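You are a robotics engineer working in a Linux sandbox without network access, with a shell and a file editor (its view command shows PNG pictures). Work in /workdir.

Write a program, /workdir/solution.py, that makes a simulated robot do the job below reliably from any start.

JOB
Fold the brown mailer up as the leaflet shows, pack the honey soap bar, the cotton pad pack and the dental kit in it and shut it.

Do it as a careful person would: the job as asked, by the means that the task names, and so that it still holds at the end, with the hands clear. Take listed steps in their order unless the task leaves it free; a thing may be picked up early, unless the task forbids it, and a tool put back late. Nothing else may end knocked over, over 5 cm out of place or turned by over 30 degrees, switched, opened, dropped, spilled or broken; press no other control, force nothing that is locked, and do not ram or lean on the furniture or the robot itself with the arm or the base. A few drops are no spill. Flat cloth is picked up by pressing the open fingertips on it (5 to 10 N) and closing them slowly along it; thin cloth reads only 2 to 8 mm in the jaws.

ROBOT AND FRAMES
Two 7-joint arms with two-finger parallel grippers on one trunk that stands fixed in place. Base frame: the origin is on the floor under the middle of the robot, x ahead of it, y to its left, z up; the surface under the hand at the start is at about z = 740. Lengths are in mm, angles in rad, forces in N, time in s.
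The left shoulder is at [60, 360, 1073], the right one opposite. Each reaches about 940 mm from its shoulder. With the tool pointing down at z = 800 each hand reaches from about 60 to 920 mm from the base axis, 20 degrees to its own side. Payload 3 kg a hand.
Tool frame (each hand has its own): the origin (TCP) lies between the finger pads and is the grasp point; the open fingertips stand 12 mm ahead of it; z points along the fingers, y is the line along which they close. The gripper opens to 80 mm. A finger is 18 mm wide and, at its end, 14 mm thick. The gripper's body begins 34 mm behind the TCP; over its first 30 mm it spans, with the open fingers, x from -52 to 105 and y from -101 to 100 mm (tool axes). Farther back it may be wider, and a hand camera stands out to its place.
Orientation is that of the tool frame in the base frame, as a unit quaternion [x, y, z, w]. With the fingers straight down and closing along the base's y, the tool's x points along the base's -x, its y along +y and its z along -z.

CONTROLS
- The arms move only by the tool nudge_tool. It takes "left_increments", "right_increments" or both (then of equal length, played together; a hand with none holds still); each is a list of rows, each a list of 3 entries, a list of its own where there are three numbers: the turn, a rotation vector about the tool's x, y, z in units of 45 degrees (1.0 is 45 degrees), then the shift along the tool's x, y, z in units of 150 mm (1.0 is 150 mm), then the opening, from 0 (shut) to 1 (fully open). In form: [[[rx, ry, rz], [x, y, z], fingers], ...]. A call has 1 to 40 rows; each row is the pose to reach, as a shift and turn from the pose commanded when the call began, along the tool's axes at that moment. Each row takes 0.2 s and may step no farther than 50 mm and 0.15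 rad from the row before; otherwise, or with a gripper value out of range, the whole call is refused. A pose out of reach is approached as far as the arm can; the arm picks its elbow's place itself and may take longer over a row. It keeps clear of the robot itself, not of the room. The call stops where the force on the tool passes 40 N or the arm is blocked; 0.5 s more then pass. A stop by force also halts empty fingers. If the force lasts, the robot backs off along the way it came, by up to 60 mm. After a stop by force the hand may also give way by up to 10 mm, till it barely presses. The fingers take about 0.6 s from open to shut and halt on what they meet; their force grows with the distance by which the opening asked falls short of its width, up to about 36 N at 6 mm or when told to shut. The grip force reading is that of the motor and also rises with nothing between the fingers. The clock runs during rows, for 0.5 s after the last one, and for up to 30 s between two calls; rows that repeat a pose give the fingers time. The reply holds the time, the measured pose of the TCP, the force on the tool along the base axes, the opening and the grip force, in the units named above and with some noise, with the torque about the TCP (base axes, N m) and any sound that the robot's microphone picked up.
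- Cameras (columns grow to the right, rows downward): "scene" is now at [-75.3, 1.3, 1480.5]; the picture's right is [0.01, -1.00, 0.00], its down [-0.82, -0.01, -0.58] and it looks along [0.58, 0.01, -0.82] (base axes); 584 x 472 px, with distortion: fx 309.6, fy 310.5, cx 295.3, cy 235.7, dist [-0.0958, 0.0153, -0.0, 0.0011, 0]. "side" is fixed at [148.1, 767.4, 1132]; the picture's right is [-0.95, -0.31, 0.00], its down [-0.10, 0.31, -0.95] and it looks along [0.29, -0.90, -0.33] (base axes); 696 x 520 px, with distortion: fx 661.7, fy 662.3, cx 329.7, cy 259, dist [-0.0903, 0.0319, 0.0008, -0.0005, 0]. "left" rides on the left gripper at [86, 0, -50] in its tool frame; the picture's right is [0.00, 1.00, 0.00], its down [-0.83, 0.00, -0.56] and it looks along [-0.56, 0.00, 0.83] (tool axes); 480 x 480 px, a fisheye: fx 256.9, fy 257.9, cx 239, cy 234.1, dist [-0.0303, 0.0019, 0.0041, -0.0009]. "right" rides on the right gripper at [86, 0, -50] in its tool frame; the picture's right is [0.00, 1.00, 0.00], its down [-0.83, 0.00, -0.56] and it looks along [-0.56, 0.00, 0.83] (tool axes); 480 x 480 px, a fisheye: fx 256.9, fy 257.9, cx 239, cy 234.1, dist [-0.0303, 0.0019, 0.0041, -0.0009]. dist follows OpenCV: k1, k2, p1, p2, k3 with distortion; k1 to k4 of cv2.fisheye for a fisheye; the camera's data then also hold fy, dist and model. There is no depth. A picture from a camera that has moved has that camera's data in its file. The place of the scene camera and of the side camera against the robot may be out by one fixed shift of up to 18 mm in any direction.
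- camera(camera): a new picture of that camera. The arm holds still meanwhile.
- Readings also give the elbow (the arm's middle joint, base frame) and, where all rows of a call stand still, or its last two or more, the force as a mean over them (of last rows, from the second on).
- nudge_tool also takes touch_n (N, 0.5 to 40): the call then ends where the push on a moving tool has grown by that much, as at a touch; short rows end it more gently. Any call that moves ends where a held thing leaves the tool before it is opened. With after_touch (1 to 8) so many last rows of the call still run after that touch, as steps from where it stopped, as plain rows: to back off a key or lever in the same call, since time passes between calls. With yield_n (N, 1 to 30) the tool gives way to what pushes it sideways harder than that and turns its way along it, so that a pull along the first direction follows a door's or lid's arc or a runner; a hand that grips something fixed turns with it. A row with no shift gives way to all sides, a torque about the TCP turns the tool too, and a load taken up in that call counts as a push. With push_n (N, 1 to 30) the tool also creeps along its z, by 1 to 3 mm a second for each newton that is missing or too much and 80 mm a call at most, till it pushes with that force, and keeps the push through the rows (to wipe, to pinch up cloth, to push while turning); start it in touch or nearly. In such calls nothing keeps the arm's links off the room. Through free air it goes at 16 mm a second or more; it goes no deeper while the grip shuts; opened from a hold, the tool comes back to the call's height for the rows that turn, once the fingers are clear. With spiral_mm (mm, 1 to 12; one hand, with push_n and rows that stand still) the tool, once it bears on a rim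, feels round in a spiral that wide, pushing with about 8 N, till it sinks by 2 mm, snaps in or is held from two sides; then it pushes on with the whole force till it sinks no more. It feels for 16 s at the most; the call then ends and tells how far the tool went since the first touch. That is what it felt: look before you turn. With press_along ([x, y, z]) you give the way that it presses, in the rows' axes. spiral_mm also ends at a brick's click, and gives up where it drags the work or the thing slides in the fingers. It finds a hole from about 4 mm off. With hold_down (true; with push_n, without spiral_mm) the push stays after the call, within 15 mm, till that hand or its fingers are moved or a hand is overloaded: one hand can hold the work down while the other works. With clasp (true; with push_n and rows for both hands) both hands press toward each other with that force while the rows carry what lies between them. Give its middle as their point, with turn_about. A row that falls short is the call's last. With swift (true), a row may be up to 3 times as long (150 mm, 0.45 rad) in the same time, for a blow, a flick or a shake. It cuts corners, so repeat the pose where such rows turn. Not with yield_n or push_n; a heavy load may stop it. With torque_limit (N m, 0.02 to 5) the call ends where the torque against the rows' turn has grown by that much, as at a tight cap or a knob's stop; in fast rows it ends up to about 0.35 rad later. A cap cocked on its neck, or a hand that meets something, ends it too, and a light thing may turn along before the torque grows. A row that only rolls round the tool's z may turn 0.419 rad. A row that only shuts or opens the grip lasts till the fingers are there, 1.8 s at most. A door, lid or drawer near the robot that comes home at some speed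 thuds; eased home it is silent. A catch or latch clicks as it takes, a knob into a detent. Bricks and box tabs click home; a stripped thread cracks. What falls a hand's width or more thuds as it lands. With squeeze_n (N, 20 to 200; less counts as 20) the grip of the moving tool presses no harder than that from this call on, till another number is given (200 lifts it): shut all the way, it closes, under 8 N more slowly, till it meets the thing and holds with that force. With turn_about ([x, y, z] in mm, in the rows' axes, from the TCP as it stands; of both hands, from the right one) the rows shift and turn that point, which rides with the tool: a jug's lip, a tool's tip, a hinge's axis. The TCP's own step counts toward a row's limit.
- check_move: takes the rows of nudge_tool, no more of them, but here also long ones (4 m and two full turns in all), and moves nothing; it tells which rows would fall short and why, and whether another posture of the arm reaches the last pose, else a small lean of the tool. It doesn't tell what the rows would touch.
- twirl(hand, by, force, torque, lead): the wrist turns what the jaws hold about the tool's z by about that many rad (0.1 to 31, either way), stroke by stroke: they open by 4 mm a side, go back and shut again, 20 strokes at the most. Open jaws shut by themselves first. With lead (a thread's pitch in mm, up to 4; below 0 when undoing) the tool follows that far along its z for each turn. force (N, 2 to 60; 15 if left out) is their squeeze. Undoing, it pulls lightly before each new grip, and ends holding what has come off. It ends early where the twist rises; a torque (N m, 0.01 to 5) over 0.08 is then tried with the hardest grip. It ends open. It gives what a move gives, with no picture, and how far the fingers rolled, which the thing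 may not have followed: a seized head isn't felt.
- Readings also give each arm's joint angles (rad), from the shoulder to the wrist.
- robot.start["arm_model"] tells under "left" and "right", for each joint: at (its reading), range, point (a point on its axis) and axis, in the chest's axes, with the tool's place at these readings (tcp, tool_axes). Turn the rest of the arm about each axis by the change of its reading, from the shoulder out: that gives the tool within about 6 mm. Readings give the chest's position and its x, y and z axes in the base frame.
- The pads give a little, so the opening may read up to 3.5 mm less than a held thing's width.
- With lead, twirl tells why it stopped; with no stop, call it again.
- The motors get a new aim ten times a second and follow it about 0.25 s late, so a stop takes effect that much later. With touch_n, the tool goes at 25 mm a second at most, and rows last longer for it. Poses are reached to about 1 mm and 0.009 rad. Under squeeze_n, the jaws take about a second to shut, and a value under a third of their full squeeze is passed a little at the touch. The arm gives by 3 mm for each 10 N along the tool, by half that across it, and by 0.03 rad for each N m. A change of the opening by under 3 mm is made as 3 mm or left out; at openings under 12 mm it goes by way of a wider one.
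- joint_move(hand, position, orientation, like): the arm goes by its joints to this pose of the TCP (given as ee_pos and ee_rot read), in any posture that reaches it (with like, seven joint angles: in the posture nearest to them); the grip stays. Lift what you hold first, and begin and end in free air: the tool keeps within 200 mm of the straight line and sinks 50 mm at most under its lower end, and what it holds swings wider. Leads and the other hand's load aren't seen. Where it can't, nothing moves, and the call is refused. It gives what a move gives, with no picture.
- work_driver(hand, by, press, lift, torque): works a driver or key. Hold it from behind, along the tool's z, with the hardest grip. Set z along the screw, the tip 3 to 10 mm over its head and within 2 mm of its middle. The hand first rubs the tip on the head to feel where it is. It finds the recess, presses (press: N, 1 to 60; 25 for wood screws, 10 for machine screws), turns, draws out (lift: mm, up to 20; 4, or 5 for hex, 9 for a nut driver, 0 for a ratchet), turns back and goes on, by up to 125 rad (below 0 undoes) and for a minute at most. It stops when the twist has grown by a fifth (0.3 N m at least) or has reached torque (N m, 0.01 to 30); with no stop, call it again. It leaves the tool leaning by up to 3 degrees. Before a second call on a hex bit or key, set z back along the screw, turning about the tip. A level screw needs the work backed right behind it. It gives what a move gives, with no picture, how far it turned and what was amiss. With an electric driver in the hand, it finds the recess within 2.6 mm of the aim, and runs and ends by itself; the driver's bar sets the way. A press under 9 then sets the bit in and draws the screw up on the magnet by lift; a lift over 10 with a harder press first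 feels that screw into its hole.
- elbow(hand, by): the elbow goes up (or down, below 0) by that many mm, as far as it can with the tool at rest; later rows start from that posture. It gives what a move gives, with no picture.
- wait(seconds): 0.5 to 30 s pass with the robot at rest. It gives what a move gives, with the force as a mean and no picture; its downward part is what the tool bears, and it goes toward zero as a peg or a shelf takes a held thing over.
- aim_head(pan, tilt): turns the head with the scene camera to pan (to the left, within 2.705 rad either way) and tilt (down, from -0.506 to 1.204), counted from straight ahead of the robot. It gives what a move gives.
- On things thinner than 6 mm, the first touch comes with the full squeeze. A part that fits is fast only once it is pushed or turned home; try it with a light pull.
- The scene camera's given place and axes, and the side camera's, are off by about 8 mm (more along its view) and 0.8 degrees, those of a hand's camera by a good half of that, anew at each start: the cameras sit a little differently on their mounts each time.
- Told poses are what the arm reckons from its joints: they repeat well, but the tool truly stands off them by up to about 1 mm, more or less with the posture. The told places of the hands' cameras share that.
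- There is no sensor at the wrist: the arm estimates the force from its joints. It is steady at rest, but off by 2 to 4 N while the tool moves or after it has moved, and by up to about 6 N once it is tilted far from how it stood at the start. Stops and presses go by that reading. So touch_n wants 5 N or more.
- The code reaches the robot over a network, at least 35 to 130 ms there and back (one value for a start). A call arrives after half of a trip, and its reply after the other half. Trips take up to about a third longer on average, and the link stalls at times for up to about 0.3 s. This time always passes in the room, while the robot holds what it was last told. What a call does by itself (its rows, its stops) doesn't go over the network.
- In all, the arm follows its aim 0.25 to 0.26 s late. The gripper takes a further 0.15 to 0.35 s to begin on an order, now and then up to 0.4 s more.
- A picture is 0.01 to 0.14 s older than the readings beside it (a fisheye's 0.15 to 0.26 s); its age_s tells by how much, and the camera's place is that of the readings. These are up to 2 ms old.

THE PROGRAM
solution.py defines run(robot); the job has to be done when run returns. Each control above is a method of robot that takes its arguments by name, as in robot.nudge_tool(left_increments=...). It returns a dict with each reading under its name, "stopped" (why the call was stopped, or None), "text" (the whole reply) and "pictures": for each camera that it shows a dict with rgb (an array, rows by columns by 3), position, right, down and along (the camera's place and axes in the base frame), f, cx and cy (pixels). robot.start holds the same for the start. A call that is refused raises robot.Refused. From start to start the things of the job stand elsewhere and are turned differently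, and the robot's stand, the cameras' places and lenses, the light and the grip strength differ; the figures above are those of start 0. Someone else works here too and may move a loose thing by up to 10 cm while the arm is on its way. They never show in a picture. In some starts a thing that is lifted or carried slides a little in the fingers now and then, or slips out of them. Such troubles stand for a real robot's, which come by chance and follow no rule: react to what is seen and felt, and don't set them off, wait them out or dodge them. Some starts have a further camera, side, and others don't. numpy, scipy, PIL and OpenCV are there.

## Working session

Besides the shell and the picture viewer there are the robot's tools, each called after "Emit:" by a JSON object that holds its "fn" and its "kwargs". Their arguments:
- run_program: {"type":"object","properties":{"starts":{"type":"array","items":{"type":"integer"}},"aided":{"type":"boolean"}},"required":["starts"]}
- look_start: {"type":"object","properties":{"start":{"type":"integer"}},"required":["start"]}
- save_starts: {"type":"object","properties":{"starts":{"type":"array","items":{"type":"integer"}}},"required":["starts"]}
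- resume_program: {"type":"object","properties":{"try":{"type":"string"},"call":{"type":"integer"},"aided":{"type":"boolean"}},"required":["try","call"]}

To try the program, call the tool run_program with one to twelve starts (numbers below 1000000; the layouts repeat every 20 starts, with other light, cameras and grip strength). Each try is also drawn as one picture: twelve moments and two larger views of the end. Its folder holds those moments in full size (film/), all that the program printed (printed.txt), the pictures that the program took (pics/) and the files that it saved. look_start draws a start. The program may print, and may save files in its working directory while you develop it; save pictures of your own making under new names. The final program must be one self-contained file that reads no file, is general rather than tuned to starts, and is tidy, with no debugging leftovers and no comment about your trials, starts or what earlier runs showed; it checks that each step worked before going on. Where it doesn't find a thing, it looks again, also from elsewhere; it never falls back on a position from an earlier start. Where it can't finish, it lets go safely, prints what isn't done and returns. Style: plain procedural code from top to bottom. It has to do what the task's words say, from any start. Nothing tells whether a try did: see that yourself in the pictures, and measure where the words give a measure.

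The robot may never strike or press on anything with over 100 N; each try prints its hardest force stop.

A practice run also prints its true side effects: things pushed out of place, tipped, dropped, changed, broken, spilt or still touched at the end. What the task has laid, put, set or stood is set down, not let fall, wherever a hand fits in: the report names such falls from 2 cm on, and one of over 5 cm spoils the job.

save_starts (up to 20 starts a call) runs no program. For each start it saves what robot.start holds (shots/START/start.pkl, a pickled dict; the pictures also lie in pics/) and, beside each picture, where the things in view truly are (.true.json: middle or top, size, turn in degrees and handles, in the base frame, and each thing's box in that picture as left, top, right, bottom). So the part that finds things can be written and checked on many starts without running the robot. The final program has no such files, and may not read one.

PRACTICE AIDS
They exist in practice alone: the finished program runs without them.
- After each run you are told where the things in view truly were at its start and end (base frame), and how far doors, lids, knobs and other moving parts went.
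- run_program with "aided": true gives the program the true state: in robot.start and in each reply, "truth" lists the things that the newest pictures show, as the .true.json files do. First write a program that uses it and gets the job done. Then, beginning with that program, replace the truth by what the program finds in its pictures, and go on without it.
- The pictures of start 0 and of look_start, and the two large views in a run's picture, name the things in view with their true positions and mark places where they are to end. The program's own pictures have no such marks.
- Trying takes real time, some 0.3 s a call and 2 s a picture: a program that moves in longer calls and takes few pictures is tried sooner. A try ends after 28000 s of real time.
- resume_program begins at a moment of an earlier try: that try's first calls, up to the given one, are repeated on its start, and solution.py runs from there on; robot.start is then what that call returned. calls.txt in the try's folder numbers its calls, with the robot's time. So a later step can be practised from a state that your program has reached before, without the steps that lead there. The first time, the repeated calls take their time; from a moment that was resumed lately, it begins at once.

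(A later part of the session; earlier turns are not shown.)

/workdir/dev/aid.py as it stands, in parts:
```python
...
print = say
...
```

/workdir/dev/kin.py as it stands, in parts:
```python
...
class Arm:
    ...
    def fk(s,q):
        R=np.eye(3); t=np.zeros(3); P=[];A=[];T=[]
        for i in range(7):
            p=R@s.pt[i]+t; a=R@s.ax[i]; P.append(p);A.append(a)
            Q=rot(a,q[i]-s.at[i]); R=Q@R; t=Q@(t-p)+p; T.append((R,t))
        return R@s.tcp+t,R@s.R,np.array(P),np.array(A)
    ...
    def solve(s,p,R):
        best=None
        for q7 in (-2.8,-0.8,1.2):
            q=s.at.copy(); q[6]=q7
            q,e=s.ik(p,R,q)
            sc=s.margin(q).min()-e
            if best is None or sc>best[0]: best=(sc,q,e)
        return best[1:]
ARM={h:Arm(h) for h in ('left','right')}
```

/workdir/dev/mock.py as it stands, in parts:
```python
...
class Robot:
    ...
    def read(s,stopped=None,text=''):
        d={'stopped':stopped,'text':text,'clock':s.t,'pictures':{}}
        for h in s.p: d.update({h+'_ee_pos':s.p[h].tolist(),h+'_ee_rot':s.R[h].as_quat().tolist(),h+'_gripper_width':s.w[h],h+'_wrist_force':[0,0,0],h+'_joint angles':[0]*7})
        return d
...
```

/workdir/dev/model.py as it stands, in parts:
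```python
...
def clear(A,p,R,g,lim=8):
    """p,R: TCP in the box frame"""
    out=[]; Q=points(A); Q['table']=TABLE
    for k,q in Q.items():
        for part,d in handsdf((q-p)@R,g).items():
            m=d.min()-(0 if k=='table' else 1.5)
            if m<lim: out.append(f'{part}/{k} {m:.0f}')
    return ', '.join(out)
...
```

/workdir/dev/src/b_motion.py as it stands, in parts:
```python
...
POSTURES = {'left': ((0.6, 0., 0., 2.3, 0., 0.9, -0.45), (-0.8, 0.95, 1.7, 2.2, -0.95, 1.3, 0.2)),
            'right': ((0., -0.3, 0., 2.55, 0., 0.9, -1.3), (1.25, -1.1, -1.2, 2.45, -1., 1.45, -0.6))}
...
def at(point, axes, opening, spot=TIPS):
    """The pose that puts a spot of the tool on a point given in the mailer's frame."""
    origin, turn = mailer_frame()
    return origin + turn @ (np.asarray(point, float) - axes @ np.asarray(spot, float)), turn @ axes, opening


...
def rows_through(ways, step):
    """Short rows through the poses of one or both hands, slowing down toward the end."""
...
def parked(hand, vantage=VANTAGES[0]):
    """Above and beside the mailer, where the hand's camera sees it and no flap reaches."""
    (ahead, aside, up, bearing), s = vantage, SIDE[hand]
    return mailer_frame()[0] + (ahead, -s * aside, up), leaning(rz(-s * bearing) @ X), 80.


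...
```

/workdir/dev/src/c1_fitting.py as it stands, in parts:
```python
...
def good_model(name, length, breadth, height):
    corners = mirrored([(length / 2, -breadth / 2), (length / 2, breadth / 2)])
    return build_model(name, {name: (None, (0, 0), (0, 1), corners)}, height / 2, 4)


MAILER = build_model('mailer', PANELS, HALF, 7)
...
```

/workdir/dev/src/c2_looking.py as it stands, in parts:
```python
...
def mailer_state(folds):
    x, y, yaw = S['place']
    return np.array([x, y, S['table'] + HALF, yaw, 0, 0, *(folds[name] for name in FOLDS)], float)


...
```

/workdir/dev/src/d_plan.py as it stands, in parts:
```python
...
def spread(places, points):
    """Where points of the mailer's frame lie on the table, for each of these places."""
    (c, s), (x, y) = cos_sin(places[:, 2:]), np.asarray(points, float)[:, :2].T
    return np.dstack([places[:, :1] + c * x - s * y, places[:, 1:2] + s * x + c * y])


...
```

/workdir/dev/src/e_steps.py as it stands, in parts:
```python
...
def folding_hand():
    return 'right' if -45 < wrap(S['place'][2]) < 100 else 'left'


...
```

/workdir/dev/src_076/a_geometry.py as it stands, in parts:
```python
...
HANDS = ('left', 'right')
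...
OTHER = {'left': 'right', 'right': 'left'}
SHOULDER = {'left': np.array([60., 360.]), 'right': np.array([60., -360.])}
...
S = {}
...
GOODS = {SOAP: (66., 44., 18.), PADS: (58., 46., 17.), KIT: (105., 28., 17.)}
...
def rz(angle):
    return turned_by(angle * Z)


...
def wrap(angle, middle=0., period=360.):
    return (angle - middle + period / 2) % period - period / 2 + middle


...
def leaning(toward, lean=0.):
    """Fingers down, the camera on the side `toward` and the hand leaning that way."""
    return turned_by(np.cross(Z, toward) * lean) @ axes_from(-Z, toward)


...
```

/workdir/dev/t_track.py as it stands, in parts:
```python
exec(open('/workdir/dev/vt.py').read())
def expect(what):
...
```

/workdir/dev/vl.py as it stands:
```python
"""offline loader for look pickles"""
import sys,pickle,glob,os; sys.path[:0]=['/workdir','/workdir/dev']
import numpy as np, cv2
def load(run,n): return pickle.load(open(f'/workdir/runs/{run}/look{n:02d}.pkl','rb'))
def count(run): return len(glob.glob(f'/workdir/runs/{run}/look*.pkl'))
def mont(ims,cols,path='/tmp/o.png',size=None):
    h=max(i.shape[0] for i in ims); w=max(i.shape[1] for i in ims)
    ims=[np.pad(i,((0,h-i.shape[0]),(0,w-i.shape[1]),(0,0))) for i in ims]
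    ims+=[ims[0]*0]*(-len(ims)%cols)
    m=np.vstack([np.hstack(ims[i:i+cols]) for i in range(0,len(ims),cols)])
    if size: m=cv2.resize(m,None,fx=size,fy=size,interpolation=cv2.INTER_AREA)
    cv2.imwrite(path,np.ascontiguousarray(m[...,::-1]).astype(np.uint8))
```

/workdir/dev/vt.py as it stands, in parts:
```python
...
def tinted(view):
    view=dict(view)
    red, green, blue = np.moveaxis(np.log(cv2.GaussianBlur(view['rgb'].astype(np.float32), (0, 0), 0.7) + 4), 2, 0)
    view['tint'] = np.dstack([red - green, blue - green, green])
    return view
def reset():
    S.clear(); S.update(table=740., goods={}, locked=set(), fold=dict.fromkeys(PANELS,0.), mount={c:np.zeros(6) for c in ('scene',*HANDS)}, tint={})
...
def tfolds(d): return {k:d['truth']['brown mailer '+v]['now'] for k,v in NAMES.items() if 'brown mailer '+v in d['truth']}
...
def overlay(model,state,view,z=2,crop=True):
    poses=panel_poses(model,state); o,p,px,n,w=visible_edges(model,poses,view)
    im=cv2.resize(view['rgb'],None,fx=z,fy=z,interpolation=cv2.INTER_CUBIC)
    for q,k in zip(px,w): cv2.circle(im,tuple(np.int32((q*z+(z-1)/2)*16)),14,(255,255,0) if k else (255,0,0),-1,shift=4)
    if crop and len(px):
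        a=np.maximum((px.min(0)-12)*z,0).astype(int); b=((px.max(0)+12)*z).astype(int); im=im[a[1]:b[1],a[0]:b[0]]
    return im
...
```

```bash
cd /workdir; grep -n "front wall" dev/src_076/g_main.py; ls dev; sed -n 1,60p dev/kin.py
```

```text
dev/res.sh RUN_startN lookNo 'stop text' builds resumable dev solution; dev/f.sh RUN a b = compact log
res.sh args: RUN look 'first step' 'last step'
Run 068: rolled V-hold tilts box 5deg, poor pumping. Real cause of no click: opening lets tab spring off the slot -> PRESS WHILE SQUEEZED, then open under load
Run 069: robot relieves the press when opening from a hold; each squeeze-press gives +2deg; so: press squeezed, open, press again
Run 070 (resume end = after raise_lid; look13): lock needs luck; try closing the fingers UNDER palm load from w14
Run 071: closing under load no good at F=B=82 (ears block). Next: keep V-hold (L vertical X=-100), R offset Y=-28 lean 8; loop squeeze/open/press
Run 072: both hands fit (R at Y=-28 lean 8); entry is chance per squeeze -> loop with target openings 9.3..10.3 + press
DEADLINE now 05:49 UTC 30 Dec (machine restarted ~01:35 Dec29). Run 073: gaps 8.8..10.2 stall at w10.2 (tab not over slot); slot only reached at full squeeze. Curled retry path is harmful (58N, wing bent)
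30:    attempt('fold up the front wall', fold_front_wall, lambda: fold['front'] > 55, tries=4)
_res.py
_x.py
aid.py
aid_truth.py
aid_vision.py
build.sh
cam.py
dry.py
exp010.py
f.sh
g.sh
geom_truth.py
hd.py
kin.py
last.sh
last2.sh
lg.sh
lib0.py
main_exp.py
mk.sh
mock.py
model.py
mont.py
prim.py
res.sh
src
src_076
sum.sh
t_clear.py
t_elbow.py
t_goods.py
t_map.py
t_stress.py
t_track.py
vl.py
vt.py
x.py
import numpy as np, pickle
from scipy.spatial.transform import Rotation as Rot
M=pickle.load(open('/workdir/shots/0/start.pkl','rb'))['arm_model']
def rot(a,t):
    K=np.array([[0,-a[2],a[1]],[a[2],0,-a[0]],[-a[1],a[0],0]]); return np.eye(3)+np.sin(t)*K+(1-np.cos(t))*K@K
class Arm:
    def __init__(s,h):
        m=M[h]; s.h=h; s.at=np.array(m['at']); s.lo,s.hi=np.array(m['range']).T
        s.pt=np.array(m['point'])+[0,0,1073]; s.ax=np.array(m['axis']); s.ax/=np.linalg.norm(s.ax,axis=1)[:,None]
        s.tcp=np.array(m['tcp'])+[0,0,1073]; s.R=np.array(m['tool_axes']).T
    def fk(s,q):
        R=np.eye(3); t=np.zeros(3); P=[];A=[];T=[]
        for i in range(7):
            p=R@s.pt[i]+t; a=R@s.ax[i]; P.append(p);A.append(a)
            Q=rot(a,q[i]-s.at[i]); R=Q@R; t=Q@(t-p)+p; T.append((R,t))
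        return R@s.tcp+t,R@s.R,np.array(P),np.array(A)
    def ik(s,p,R,q,it=40,pull=0.15):
        q=q.copy(); mid=(s.lo+s.hi)/2; half=(s.hi-s.lo)/2
        for k in range(it):
            x,Rx,P,A=s.fk(q); e=np.r_[(p-x)/300,Rot.from_matrix(R@Rx.T).as_rotvec()]
            J=np.vstack([np.cross(A,x-P).T/300,A.T]); Ji=J.T@np.linalg.inv(J@J.T+1e-4*np.eye(6))
            u=(q-mid)/half; g=-u**7*3-np.array([0,0,.3*q[2],0,0,0,0])
            dq=Ji@e+(np.eye(7)-Ji@J)@g*pull*(k<it-4)
            q=np.clip(q+dq*min(1,0.3/(abs(dq).max()+1e-9)),s.lo,s.hi)
        x,Rx,_,_=s.fk(q)
        return q,np.linalg.norm(p-x)+300*Rot.from_matrix(R@Rx.T).magnitude()
    def margin(s,q): return np.minimum(q-s.lo,s.hi-q)
    def solve(s,p,R):
        best=None
        for q7 in (-2.8,-0.8,1.2):
            q=s.at.copy(); q[6]=q7
            q,e=s.ik(p,R,q)
            sc=s.margin(q).min()-e
            if best is None or sc>best[0]: best=(sc,q,e)
        return best[1:]
ARM={h:Arm(h) for h in ('left','right')}
```

```bash
cd /workdir; cat dev/vt.py; cat dev/t_elbow.py | head -60
```

```text
"""offline vision bench: loads dev/src into a namespace"""
import sys,pickle,glob,os,time; sys.path[:0]=['/workdir','/workdir/dev']
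os.environ['OMP_NUM_THREADS']='1'; os.environ['OPENBLAS_NUM_THREADS']='1'
import numpy as np, cv2
cv2.setNumThreads(1)
from vl import *
exec(compile(''.join(open(f).read() for f in sorted(glob.glob('/workdir/dev/src/*.py'))),'src','exec'),globals())
np.set_printoptions(precision=1,suppress=True,linewidth=200)
NAMES = {'front': 'front wall', 'back': 'back wall', 'lid': 'lid', 'tuck': 'tuck flap'}
for _h in HANDS:
    NAMES.update({f'{_h} front ear': f'{_h} front ear', f'{_h} back ear': f'{_h} back ear', f'{_h} wall': f'{_h} outer wall',
                  f'{_h} top': f'{_h} wall top', f'{_h} inner': f'{_h} inner wall', f'{_h} wing': f'{_h} lid wing'})
SHORT = {k: (k[0].upper() if ' ' not in k else ''.join(w[0] for w in k.replace('wing', 'g').replace('wall', 'o').split())) for k in NAMES}
def tinted(view):
    view=dict(view)
    red, green, blue = np.moveaxis(np.log(cv2.GaussianBlur(view['rgb'].astype(np.float32), (0, 0), 0.7) + 4), 2, 0)
    view['tint'] = np.dstack([red - green, blue - green, green])
    return view
def reset():
    S.clear(); S.update(table=740., goods={}, locked=set(), fold=dict.fromkeys(PANELS,0.), mount={c:np.zeros(6) for c in ('scene',*HANDS)}, tint={})
def tplace(d):
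    m=d['truth']['brown mailer']; return np.array([*m['centre'][:2],m['yaw']],float)
def tfolds(d): return {k:d['truth']['brown mailer '+v]['now'] for k,v in NAMES.items() if 'brown mailer '+v in d['truth']}
RUNS=[os.path.basename(p) for p in sorted(glob.glob('/workdir/runs/075_*')+glob.glob('/workdir/runs/066_*'))]
def overlay(model,state,view,z=2,crop=True):
    poses=panel_poses(model,state); o,p,px,n,w=visible_edges(model,poses,view)
    im=cv2.resize(view['rgb'],None,fx=z,fy=z,interpolation=cv2.INTER_CUBIC)
    for q,k in zip(px,w): cv2.circle(im,tuple(np.int32((q*z+(z-1)/2)*16)),14,(255,255,0) if k else (255,0,0),-1,shift=4)
    if crop and len(px):
        a=np.maximum((px.min(0)-12)*z,0).astype(int); b=((px.max(0)+12)*z).astype(int); im=im[a[1]:b[1],a[0]:b[0]]
    return im
def tints(views):
    S['table tint']={}; points=map_points()
    S['table tint']['scene'] = tint_at(points[np.all(abs(points[..., :2] - (650, 0)) < (250, 550), axis=2)], views[:1])
    state,m=find_flat(MAILER,views[:1],HALF); S['place']=state[[0,1,3]]; map_table(views[0]); S['place'] = (state[:3] + rz(state[3]) @ (0, 50, 0)) * (1, 1, 0)
    bare = (np.minimum(S['inside'], S['clear']) > 20) & (abs(np.linalg.norm(points - mailer_frame()[0], axis=2) - 320) < 90)
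    for hand in HANDS: S['table tint'][hand] = tint_at(points[bare], [view for view in views if view['name'] == hand])
import sys; sys.path.insert(0,'/workdir/dev')
from dry import *
from kin import *
def swivel(a,q):
    x,R,P,A=a.fk(q); n=P[4]-P[0]; n/=np.linalg.norm(n); e=P[3]-P[0]; up=np.array([0,0,1.])-n*n[2]; up/=np.linalg.norm(up)
    return np.degrees(np.arctan2(e@np.cross(n,up),e@up))*(1 if a.h=='right' else -1)
def ik(a,p,R,q,psi=None):
    for k in range(8):
        x,Rx,P,A=a.fk(q); e=np.r_[(p-x)/300,Rot.from_matrix(R@Rx.T).as_rotvec()]
        J=np.vstack([np.cross(A,x-P).T/300,A.T]); Ji=J.T@np.linalg.inv(J@J.T+1e-4*np.eye(6)); dq=Ji@e
        if psi is not None:
            n=np.linalg.svd(J)[2][-1]; s0=swivel(a,q); d=(swivel(a,q+1e-3*n)-s0)/1e-3
            dq=dq+n*np.clip((psi-s0)*d/(d*d+25),-.2,.2)
        q=q+dq*min(1,0.3/(abs(dq).max()+1e-9))
        if abs(dq).max()<0.1 and psi is None: break
    return q
if __name__=='__main__':
  if sys.argv[1]=='val':
    S.update(table=800.,place=np.array([490,-170,-86.])); S['aim']={h:G['parked'](h) for h in G['HANDS']}
    q=np.array([1.09,-0.93,-1.0,2.44,-0.76,1.4,-0.71]); a=ARM['right']
    for p in (G['inner_finger']('right',134,-85,32),G['rear_finger']('right',139,85,40,28),G['inner_finger']('right',168,70,36,24),G['pinch'](G['wall_grip']('right'),78,56),G['parked']('right')):
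        for r in G['rows_through']({'right':[p]},20)['right']: q=ik(a,*r[:2],q)
        S['aim']['right']=p; print(np.round(q,2))
    sys.exit()
  h=sys.argv[1]; a=ARM[h]
  for case in map(int,sys.argv[2].split(',')):
   rec=play(*CASES[case])
   for psi in map(float,sys.argv[3:]):
    out={}; last=None; text=''
    for r in rec:
        if r[0]!=last:
            last=r[0]; q=a.at.copy() if psi==0 else np.array({'left':[-.9,.8,1.7,2.2,-.9,1.2,.2],'right':[1.1,-.9,-1,2.4,-.8,1.4,-.7]}[h])
            for _ in range(6): q=ik(a,*r[2][h][:2],q,psi)
            if not out: text=f'{h} case {case} psi {psi} {np.round(q,2)}'
        if h not in r[5]: continue
        q=ik(a,*r[2][h][:2],q); out.setdefault(r[0],[]).append(q)
    for k,v in out.items():
        v=np.array(v); lo,hi=v.min(0),v.max(0); el=np.array([a.fk(q)[2][3] for q in v[::4]])
        bad=[f'q{j+1}!{lo[j]:.1f}..{hi[j]:.1f}' for j in range(7) if lo[j]<a.lo[j]+.1 or hi[j]>a.hi[j]-.1]
        if len(v)>30: text+=f" | {k.replace('fold_','')[:12]} {lo[5]:.2f} {' '.join(bad)}"+(f" z{el[:,2].min():.0f}" if el[:,2].min()<1080 else '')
    print(text)
```

```bash
cd /workdir; ls runs/077_start26 runs/077_start26/film | head -50; sed -n 20,30p runs/077_start26/calls.txt | cut -c1-200; cat dev/mont.py | head -20; grep -n "def mont" -A12 dev/vl.py
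```

```text
runs/077_start26:
calls.txt
film
film.png
log.txt
look01.pkl
look02.pkl
look03.pkl
look04.pkl
look05.pkl
look06.pkl
look07.pkl
pics
printed.txt
solution.py

runs/077_start26/film:
00_0s.png
01_19s.png
02_35s.png
03_58s.png
04_74s.png
05_87s.png
06_103s.png
07_122s.png
08_147s.png
09_180s.png
10_208s.png
11_220s.png
20 40.9 s nudge_tool
21 44.1 s nudge_tool
22 45.5 s nudge_tool
23 46.8 s nudge_tool
24 48.2 s nudge_tool
25 50.2 s nudge_tool
26 52.6 s nudge_tool
27 56.0 s nudge_tool
28 58.3 s nudge_tool
29 60.5 s nudge_tool
30 61.3 s nudge_tool
import sys,glob
from PIL import Image, ImageDraw
def mont(files,out,cols=3,crop=None,scale=1):
    ims=[Image.open(f).convert('RGB') for f in files]
    if crop: ims=[i.crop(crop) for i in ims]
    ims=[i.resize((int(i.width*scale),int(i.height*scale)),Image.LANCZOS) for i in ims]
    w=max(i.width for i in ims);h=max(i.height for i in ims)
    W=Image.new('RGB',(w*cols,h*((len(ims)+cols-1)//cols)))
    for k,i in enumerate(ims):
        ImageDraw.Draw(i).text((3,3),files[k].split('/')[-1],fill=(255,0,0)); W.paste(i,(k%cols*w,k//cols*h))
    W.save(out)
if __name__=='__main__':
    mont(sys.argv[3:],sys.argv[1],int(sys.argv[2]))
6:def mont(ims,cols,path='/tmp/o.png',size=None):
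7-    h=max(i.shape[0] for i in ims); w=max(i.shape[1] for i in ims)
8-    ims=[np.pad(i,((0,h-i.shape[0]),(0,w-i.shape[1]),(0,0))) for i in ims]
9-    ims+=[ims[0]*0]*(-len(ims)%cols)
10-    m=np.vstack([np.hstack(ims[i:i+cols]) for i in range(0,len(ims),cols)])
11-    if size: m=cv2.resize(m,None,fx=size,fy=size,interpolation=cv2.INTER_AREA)
12-    cv2.imwrite(path,np.ascontiguousarray(m[...,::-1]).astype(np.uint8))
```

View /workdir/runs/077_start26/film/03_58s.png

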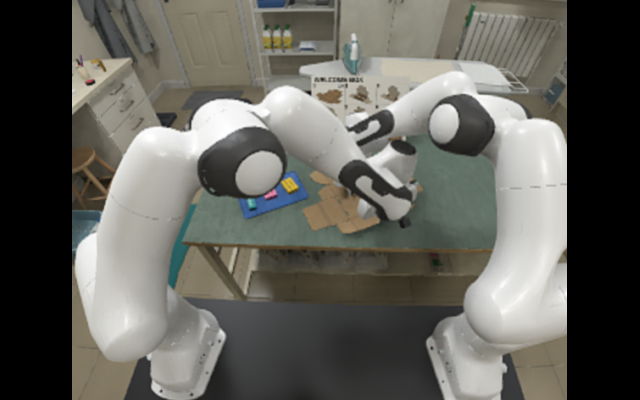

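```bash
cd /workdir; cat > dev/t_arms.py <<'E'
exec(open('/workdir/dev/vt.py').read())
from kin import ARM, Rot
LAY=[(403,-194,-76),(409,-166,-62),(403,-296,-85),(557,-254,-83),(509,-272,-71),(519,-173,-116),(553,-140,-65),(587,-199,142),(452,-193,-95),(530,-153,-162),(471,-48,-88),(511,-179,-110),(475,-120,143),(430,-127,-110),(459,-182,-101),(509,-188,-111),(506,-288,-90),(493,-246,-80),(505,-161,-86),(499,-199,-103)]
def ik(a,p,R,q):
    for k in range(12):
        x,Rx,P,A=a.fk(q); e=np.r_[(p-x)/300,Rot.from_matrix(R@Rx.T).as_rotvec()]
        J=np.vstack([np.cross(A,x-P).T/300,A.T]); dq=J.T@np.linalg.solve(J@J.T+1e-4*np.eye(6),e)
        q=np.clip(q+dq*min(1,0.3/(abs(dq).max()+1e-9)),a.lo,a.hi)
        if abs(dq).max()<0.01: break
    return q
def follow(h,q,poses):
    out=[]
    for p in poses:
        for r in rows_through({h:[p]},45)[h]: q=ik(ARM[h],*r[:2],q)
        S['aim'][h]=p; out.append(q)
    return out
def pts(h,q):
    x,R,P,A=ARM[h].fk(q); k=[P[1],P[2],P[3],P[4],P[6],x-100*R[:,2]]
    return np.array([a+(b-a)*t for a,b in zip(k,k[1:]) for t in np.linspace(0,1,8)])
def gap(ql,qr):
    d=np.linalg.norm(pts('left',ql)[:,None]-pts('right',qr)[None],axis=2); i=np.unravel_index(d.argmin(),d.shape); return d.min(),i[0]//8,i[1]//8
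if __name__=='__main__':
  print(np.round(ARM['left'].fk(ARM['left'].at)[2]))
  for n,pl in enumerate(LAY):
    reset(); S['place']=np.array(pl,float); folder=folding_hand(); holder=OTHER[folder]; line=f"{n} {pl} {folder[0]} d{np.linalg.norm(spread(S['place'][None],[(0,-135)])[0,0]-SHOULDER[holder]):.0f}"
    for of in (0,1):
      for oh in (0,1):
        S['aim']={h:parked(h) for h in HANDS}
        q={}
        for h,o in ((folder,of),(holder,oh)):
            q[h]=np.array(POSTURES[h][o])
            for _ in range(4): q[h]=ik(ARM[h],*parked(h)[:2],q[h])
        brace = leaning(rz(-np.clip(wrap(S['place'][2]) + 75, 0, 25) * (holder == 'right')) @ Y, 30); up=leaning(-Y)
        qh=follow(holder,q[holder],[at((0,27,150),brace,70),at((0,27,8),brace,70)])[-1]
        qs=follow(folder,q[folder],[at((0,-100,120),up,0),at((0,-139,12),up,0),at((0,-117,43),up,0),at((0,-100,58),up,0),at((0,-70,55),leaning(-Y,15),0),at((0,-35,48),leaning(-Y,25),0),at((0,-115,95),leaning(-Y,8),0)])
        g=[gap(*((a,qh) if folder=='left' else (qh,a))) for a in qs]; m=min(g)
        line+=f" | f{of}h{oh} {m[0]:.0f}({m[1]}{m[2]})@{g.index(m)}"+(f" [{g[2][0]:.0f}]" if n==6 else '')
    print(line)
E
python3 dev/t_arms.py
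```

```text
[[  60.  360. 1073.]
 [  60.  360. 1073.]
 [ -13.  368. 1380.]
 [  66.  350. 1399.]
 [ 435.  274. 1289.]
 [ 435.  274. 1289.]
 [ 521.  256. 1182.]]
0 (403, -194, -76) l d250 | f0h0 129(32)@0 | f0h1 169(43)@5 | f1h0 112(32)@0 | f1h1 169(43)@5
1 (409, -166, -62) l d264 | f0h0 117(32)@0 | f0h1 166(43)@5 | f1h0 99(32)@0 | f1h1 166(43)@5
2 (403, -296, -85) l d215 | f0h0 132(32)@0 | f0h1 169(43)@5 | f1h0 115(32)@0 | f1h1 169(43)@5
3 (557, -254, -83) l d374 | f0h0 111(32)@0 | f0h1 143(32)@0 | f1h0 105(32)@0 | f1h1 143(32)@0
4 (509, -272, -71) l d324 | f0h0 100(32)@0 | f0h1 129(32)@0 | f1h0 86(32)@0 | f1h1 129(32)@0
5 (519, -173, -116) l d418 | f0h0 160(43)@5 | f0h1 171(43)@5 | f1h0 160(43)@5 | f1h1 171(43)@5
6 (553, -140, -65) l d405 | f0h0 101(32)@0 [155] | f0h1 126(32)@0 [169] | f1h0 93(32)@0 [132] | f1h1 126(32)@0 [165]
7 (587, -199, 142) l d666 | f0h0 153(33)@5 | f0h1 168(43)@5 | f1h0 154(43)@5 | f1h1 168(43)@5
8 (452, -193, -95) l d313 | f0h0 146(42)@0 | f0h1 171(43)@5 | f1h0 141(32)@0 | f1h1 171(43)@5
9 (530, -153, -162) l d544 | f0h0 165(43)@5 | f0h1 171(43)@5 | f1h0 165(43)@5 | f1h1 171(43)@5
10 (471, -48, -88) l d413 | f0h0 154(42)@0 | f0h1 171(43)@5 | f1h0 154(42)@0 | f1h1 171(43)@5
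11 (511, -179, -110) l d396 | f0h0 156(42)@0 | f0h1 171(43)@5 | f1h0 156(42)@0 | f1h1 171(43)@5
12 (475, -120, 143) l d606 | f0h0 152(32)@5 | f0h1 168(43)@5 | f1h0 156(43)@5 | f1h1 168(43)@5
13 (430, -127, -110) l d370 | f0h0 159(43)@5 | f0h1 171(43)@5 | f1h0 159(43)@5 | f1h1 171(43)@5
14 (459, -182, -101) l d335 | f0h0 150(42)@0 | f0h1 171(43)@5 | f1h0 150(42)@0 | f1h1 171(43)@5
15 (509, -188, -111) l d391 | f0h0 155(42)@0 | f0h1 171(43)@5 | f1h0 155(42)@0 | f1h1 171(43)@5
16 (506, -288, -90) l d319 | f0h0 125(32)@0 | f0h1 168(43)@5 | f1h0 117(32)@0 | f1h1 168(43)@5
17 (493, -246, -80) l d313 | f0h0 121(32)@0 | f0h1 159(32)@0 | f1h0 108(32)@0 | f1h1 159(32)@0
18 (505, -161, -86) l d364 | f0h0 134(32)@0 | f0h1 169(43)@5 | f1h0 129(32)@0 | f1h1 169(43)@5
19 (499, -199, -103) l d362 | f0h0 148(42)@0 | f0h1 171(43)@5 | f1h0 148(42)@0 | f1h1 171(43)@5
```

```bash
cd /workdir
cat > /tmp/b.py <<'E'
exec(open('/workdir/dev/vt.py').read())
d=pickle.load(open('/workdir/runs/077_start23/look29.pkl','rb'))
S.clear(); S.update(d['S']); views=[tinted(v) for v in d['views']]
st=mailer_state(S['fold']); tr=mailer_state({**S['fold'],**tfolds(d)})
print({k:round(v) for k,v in S['fold'].items()})
mont([overlay(MAILER,s,v,3) for s in (st,tr) for v in views],3)
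E
python3 /tmp/b.py
```

```text
{'front': 90, 'back': 92, 'lid': 83, 'tuck': 93, 'left front ear': 90, 'left back ear': 90, 'left wall': 90, 'left top': 90, 'left inner': 90, 'left wing': 77, 'right front ear': 90, 'right back ear': 90, 'right wall': 90, 'right top': 90, 'right inner': 90, 'right wing': 61}
```

View /tmp/o.png

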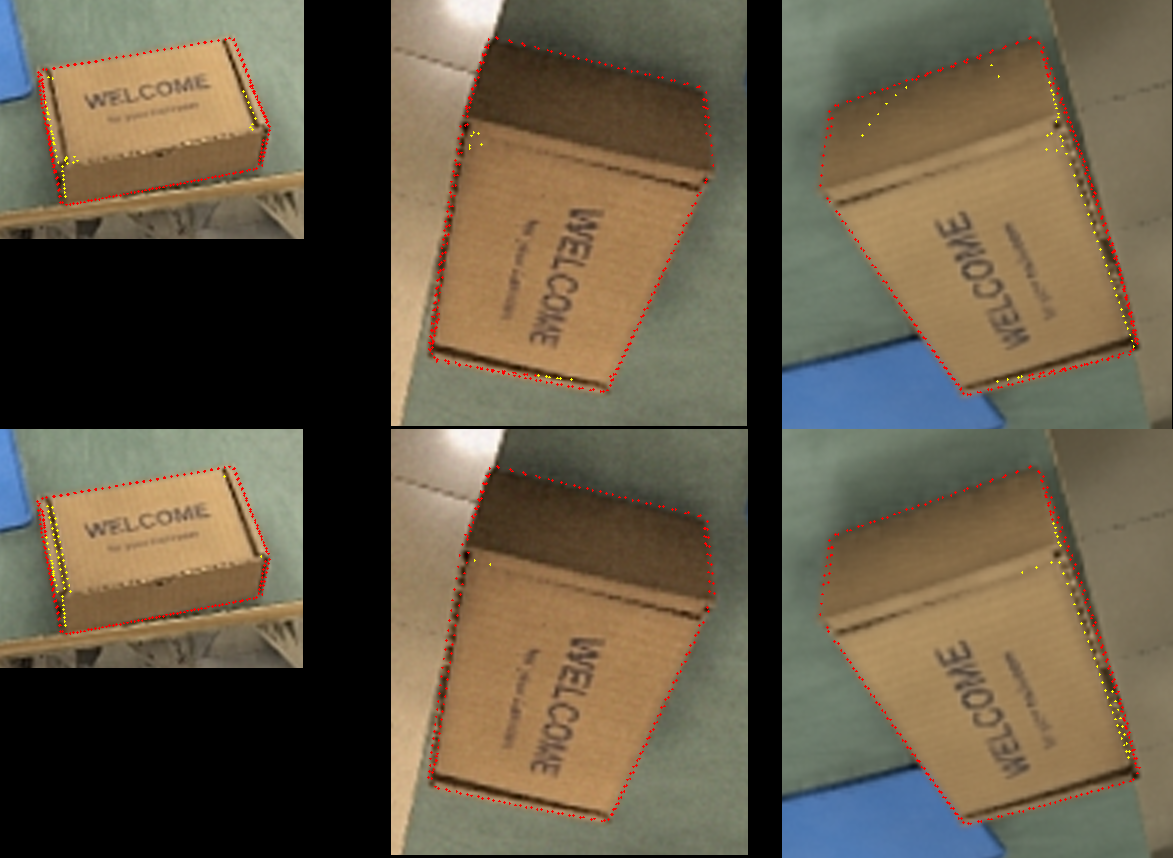

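```bash
cd /workdir; for s in 41 42; do echo == $s; sed -n '/LOOK11 /,$p' runs/077_start$s/log.txt > /tmp/l.txt; grep -E '^##|^good|!!' /tmp/l.txt | sed -E 's/q\[[^]]*\]//g; s/ F=.* M\[/ M[/; s/np.float64//; s/array//; s/(\.[0-9])[0-9]+/\1/g; s/ +/ /g' | cut -c1-190 | head -34; done
```

```text
== 41
## LOOK11 c193 t547 bend the lid back: M[449, -171, 741] y-86 t0 err[ 0.1 -0.5]y-0.1 q 0.9 soap[-423 114 13]y58t0 pad[-361 58 12]y51t0 kit[-306 8 12]y45t0
good honey soap bar 3 [-1.8 0.1 0.2] {'top': ([531.2, 259.1, 762.2]), 'yaw': (150.8), 'width': 66.0}
good honey soap bar 1 [-1.1 -0.4 -0.4] {'top': ([531.9, 258.6, 761.6]), 'yaw': (152.4), 'width': 66.0}
good honey soap bar 1 [ 0.1 -0.3 -0.3] {'top': ([505.1, 246.7, 761.7]), 'yaw': (150.9), 'width': 66.0}
## Broken off (pack the honey soap bar): the honey soap bar is not where it was.
## LOOK14 c206 t568 pack the honey soap bar: M[449, -171, 741] y-86 t0 err[ 0.1 -0.8]y-0.1 q 0.9 soap[-413 85 13]y58t0 pad[-361 58 12]y51t0 kit[-306 8 12]y45t0
good honey soap bar 3 [-1.8 -1.1 -0.3] {'top': ([503.2, 245.9, 761.7]), 'yaw': (151.0), 'width': 66.0}
good honey soap bar 1 [-0.4 -1.2 -0.3] {'top': ([504.6, 245.8, 761.7]), 'yaw': (152.4), 'width': 66.0}
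good honey soap bar 1 [ 0.9 1.1 -0.2] {'top': ([505.9, 248.1, 761.8]), 'yaw': (151.2), 'width': 66.0}
## good honey soap bar 1 [-12.6 -3.3 0.1] {'top': ([492.4, 243.7, 762.1]), 'yaw': (61.6), 'width': 66.0}
## Broken off (pack the honey soap bar): the honey soap bar is not where it was.
## LOOK18 c221 t588 pack the honey soap bar: M[449, -171, 741] y-86 t0 err[ 0.1 -0.5]y-0.1 q 0.9 soap[-413 85 13]y58t0 pad[-361 58 12]y51t0 kit[-306 8 12]y45t0
good honey soap bar 3 [-1.8 -1.1 -0.3] {'top': ([503.2, 245.9, 761.7]), 'yaw': (150.9), 'width': 66.0}
good honey soap bar 1 [-0.6 -0.8 -0.3] {'top': ([504.4, 246.2, 761.7]), 'yaw': (152.0), 'width': 66.0}
good honey soap bar 1 [-0.3 -0.3 -0.3] {'top': ([504.7, 246.7, 761.7]), 'yaw': (151.4), 'width': 66.0}
## good honey soap bar 1 [-12.2 -3.2 0.1] {'top': ([492.8, 243.8, 762.1]), 'yaw': (62.0), 'width': 66.0}
## Broken off (pack the honey soap bar): the honey soap bar is not where it was.
## LOOK22 c236 t609 pack the honey soap bar: M[449, -171, 741] y-86 t0 err[-0.1 -0.6]y-0.1 q 0.9 soap[-413 85 13]y58t0 pad[-361 58 12]y51t0 kit[-306 8 12]y45t0
good honey soap bar 3 [-1.8 -1.2 -0.3] {'top': ([503.2, 245.8, 761.7]), 'yaw': (151.1), 'width': 66.0}
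good honey soap bar 1 [-0.6 -2.4 -0.2] {'top': ([504.4, 244.6, 761.8]), 'yaw': (152.2), 'width': 66.0}
good honey soap bar 1 [ 1.2 1.6 -0.2] {'top': ([506.2, 248.6, 761.8]), 'yaw': (151.1), 'width': 66.0}
## good honey soap bar 1 [-12.6 -3.6 0.1] {'top': ([492.4, 243.4, 762.1]), 'yaw': (61.8), 'width': 66.0}
## Broken off (pack the honey soap bar): the honey soap bar is not where it was.
## LOOK26 c251 t630 pack the honey soap bar: M[449, -171, 741] y-86 t0 err[-0.1 -0.5]y-0.1 q 0.9 soap[-413 85 13]y58t0 pad[-361 58 12]y51t0 kit[-306 8 12]y45t0
good honey soap bar 3 [-1.6 -1. -0.3] {'top': ([503.4, 246. , 761.7]), 'yaw': (151.1), 'width': 66.0}
good cotton pad pack 3 [-1.2 0. 0.8] {'top': ([480.8, 193. , 761.3]), 'yaw': (145.5), 'width': 58.0}
good cotton pad pack 1 [-0.9 0. 0.6] {'top': ([481.1, 193. , 761.1]), 'yaw': (145.6), 'width': 58.0}
good cotton pad pack 1 [-3.9 -3.4 0.6] {'top': ([478.1, 189.6, 761.1]), 'yaw': (65.9), 'width': 58.0}
258 t644 take_good:1350 pack:1372 |l [-363 41 23] F[ 0 0 -1] w79 M[449, -171, 741] y-86 t0 !! stopped in row 4 (left hand): the force on the tool changed by as much as was asked; the command
## Broken off (pack the cotton pad pack): the fingers have landed on something beside the cotton pad pack.
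## LOOK29 c265 t653 pack the cotton pad pack: M[449, -171, 741] y-86 t0 err[ 0.1 -0.6]y-0.1 q 0.9 soap[-413 85 13]y58t0 pad[-361 58 12]y51t0 kit[-306 8 12]y45t0
good cotton pad pack 3 [-1.4 0.2 0.8] {'top': ([480.6, 193.2, 761.3]), 'yaw': (145.7), 'width': 58.0}
good cotton pad pack 1 [-0.4 0.4 0.6] {'top': ([481.6, 193.4, 761.1]), 'yaw': (145.6), 'width': 58.0}
## good cotton pad pack 1 [-4.1 -3.9 0.6] {'top': ([477.9, 189.1, 761.1]), 'yaw': (66.0), 'width': 58.0}
== 42
## LOOK11 c174 t485 crease the left side: M[485, -258, 741] y-90 t0 err[ 0.6 -0.3]y0.4 q 0.9 
195 t540 lock_side:1149 fold_side:1169 |l [-94 -9 25] F[ 0 -1 2] w13.2 M[487, -260, 741] y-90 t0 !! heard: click, click
## LOOK12 c200 t547 lock the left side: M[487, -260, 741] y-90 t0 err[ 0.6 -0.4]y0.3 q 0.9 
## LOOK13 c216 t587 bend the lid back: M[419, -229, 741] y-86 t0 err[0.8 0.4]y-0.1 q 0.9 soap[-311 117 13]y10t0 pad[-309 34 12]y4t0 kit[-310 -41 12]y-2t0
good honey soap bar 3 [ 0.4 -0.7 -0.4] {'top': ([514.4, 88.3, 761.6]), 'yaw': (105.2), 'width': 66.0}
good honey soap bar 1 [-0.4 -1.2 -0.7] {'top': ([513.6, 87.8, 761.3]), 'yaw': (104.1), 'width': 66.0}
good honey soap bar 1 [-1.1 -0.7 -0.6] {'top': ([512.9, 88.3, 761.4]), 'yaw': (104.2), 'width': 66.0}
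good honey soap bar 1 [-2.1 -1.1 -0.8] {'top': ([511.9, 87.9, 761.2]), 'yaw': (104.1), 'width': 66.0}
## LOOK17 c236 t625 pack the honey soap bar: M[419, -229, 741] y-86 t0 err[1. 0.5]y-0.1 q 0.9 soap[-34 33 12]y0t0 pad[-309 34 12]y4t0 kit[-310 -41 12]y-2t0
good honey soap bar 3 [ 0.9 -0.2 0.9] {'top': ([ 450.9, -193.2, 761.9]), 'yaw': (93.4), 'width': 66.0}
good cotton pad pack 3 [ 0.1 -0.6 0.3] {'top': ([431.1, 81.4, 760.8]), 'yaw': (97.4), 'width': 58.0}
good cotton pad pack 1 [-1. 0.2 0.2] {'top': ([430. , 82.2, 760.7]), 'yaw': (97.7), 'width': 58.0}
## good cotton pad pack 1 [2.8 6.1 0.4] {'top': ([433.8, 88.1, 760.9]), 'yaw': (7.7), 'width': 58.0}
good cotton pad pack 1 [-0.3 2.2 -0.2] {'top': ([430.7, 84.2, 760.3]), 'yaw': (97.4), 'width': 58.0}
## Broken off (pack the cotton pad pack): the cotton pad pack is not between the fingers.
## LOOK21 c252 t652 pack the cotton pad pack: M[419, -229, 741] y-86 t0 err[1.4 0.2]y-0.1 q 0.9 soap[-34 33 12]y0t0 pad[-309 37 12]y2t0 kit[-310 -41 12]y-2t0
good cotton pad pack 3 [-0. -1.1 0.4] {'top': ([434. , 80.9, 760.9]), 'yaw': (96.3), 'width': 58.0}
good cotton pad pack 1 [-1.8 -0.1 0. ] {'top': ([432.2, 81.9, 760.5]), 'yaw': (96.4), 'width': 58.0}
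## good cotton pad pack 1 [ 3.9 -4.8 0.4] {'top': ([437.9, 77.2, 760.9]), 'yaw': (6.9), 'width': 58.0}
good cotton pad pack 1 [-0.3 1.5 -0.2] {'top': ([433.7, 83.5, 760.3]), 'yaw': (96.1), 'width': 58.0}
## Broken off (pack the cotton pad pack): the cotton pad pack is not between the fingers.
## LOOK25 c269 t682 pack the cotton pad pack: M[419, -229, 741] y-86 t0 err[1.2 0.7]y-0.1 q 0.9 soap[-34 33 12]y0t0 pad[-309 40 12]y3t0 kit[-310 -41 12]y-2t0
good cotton pad pack 3 [-0.2 -0.6 0.3] {'top': ([436.8, 81.4, 760.8]), 'yaw': (96.7), 'width': 58.0}
good cotton pad pack 1 [-1.7 -0.1 0.1] {'top': ([435.3, 81.9, 760.6]), 'yaw': (96.8), 'width': 58.0}
## good cotton pad pack 1 [2. 6.5 0.4] {'top': ([439. , 88.5, 760.9]), 'yaw': (6.9), 'width': 58.0}
good cotton pad pack 1 [-0.8 1.9 -0.1] {'top': ([436.2, 83.9, 760.4]), 'yaw': (96.4), 'width': 58.0}
## Broken off (pack the cotton pad pack): the cotton pad pack is not between the fingers.
## LOOK29 c285 t709 pack the cotton pad pack: M[419, -229, 741] y-86 t0 err[1. 0.4]y-0.1 q 0.9 soap[-34 33 12]y0t0 pad[-309 42 12]y1t0 kit[-310 -41 12]y-2t0
good cotton pad pack 3 [ 0.1 -1.2 0.3] {'top': ([439.1, 80.8, 760.8]), 'yaw': (95.6), 'width': 58.0}
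good cotton pad pack 1 [-1.1 -0.4 0. ] {'top': ([437.9, 81.6, 760.5]), 'yaw': (95.2), 'width': 58.0}
## good cotton pad pack 1 [ 2.7 -5.3 0.4] {'top': ([494.7, 71.7, 760.9]), 'yaw': (2.8), 'width': 58.0}
## Broken off (pack the cotton pad pack): the cotton pad pack is not where it was.
## LOOK32 c297 t727 pack the cotton pad pack: M[419, -229, 741] y-86 t0 err[1. 0.5]y-0.1 q 0.9 soap[-34 33 12]y0t0 pad[-300 94 12]y-1t0 kit[-310 -41 12]y-2t0
good cotton pad pack 3 [-0.5 -0.9 0.3] {'top': ([491.5, 76.1, 760.8]), 'yaw': (93.1), 'width': 58.0}
```

```bash
cd /workdir; cat > /tmp/b.py <<'E'
exec(open('/workdir/dev/vt.py').read())
ims=[]
for r,ns in (('25',(12,13,14)),('41',(15,16,17,27,28)),('42',(18,19,20)),('23',(20,21,22))):
  for n in ns:
    d=pickle.load(open(f'/workdir/runs/077_start{r}/look{n:02d}.pkl','rb'))
    S.clear(); S.update(d['S']); v=tinted(d['views'][0]); name=d['what'][6:]; g=S['goods'][name]; l,b,h=GOODS[name]
    m=good_model(name,l,b,h-4); st=np.array([*(g['top']-m['half']*Z),g['yaw'],0,0])
    ims.append(overlay(m,st,v,1,False)[60:420,40:440])
mont(ims,5,size=0.75)
E
python3 /tmp/b.py
```

```text
(no output)
```

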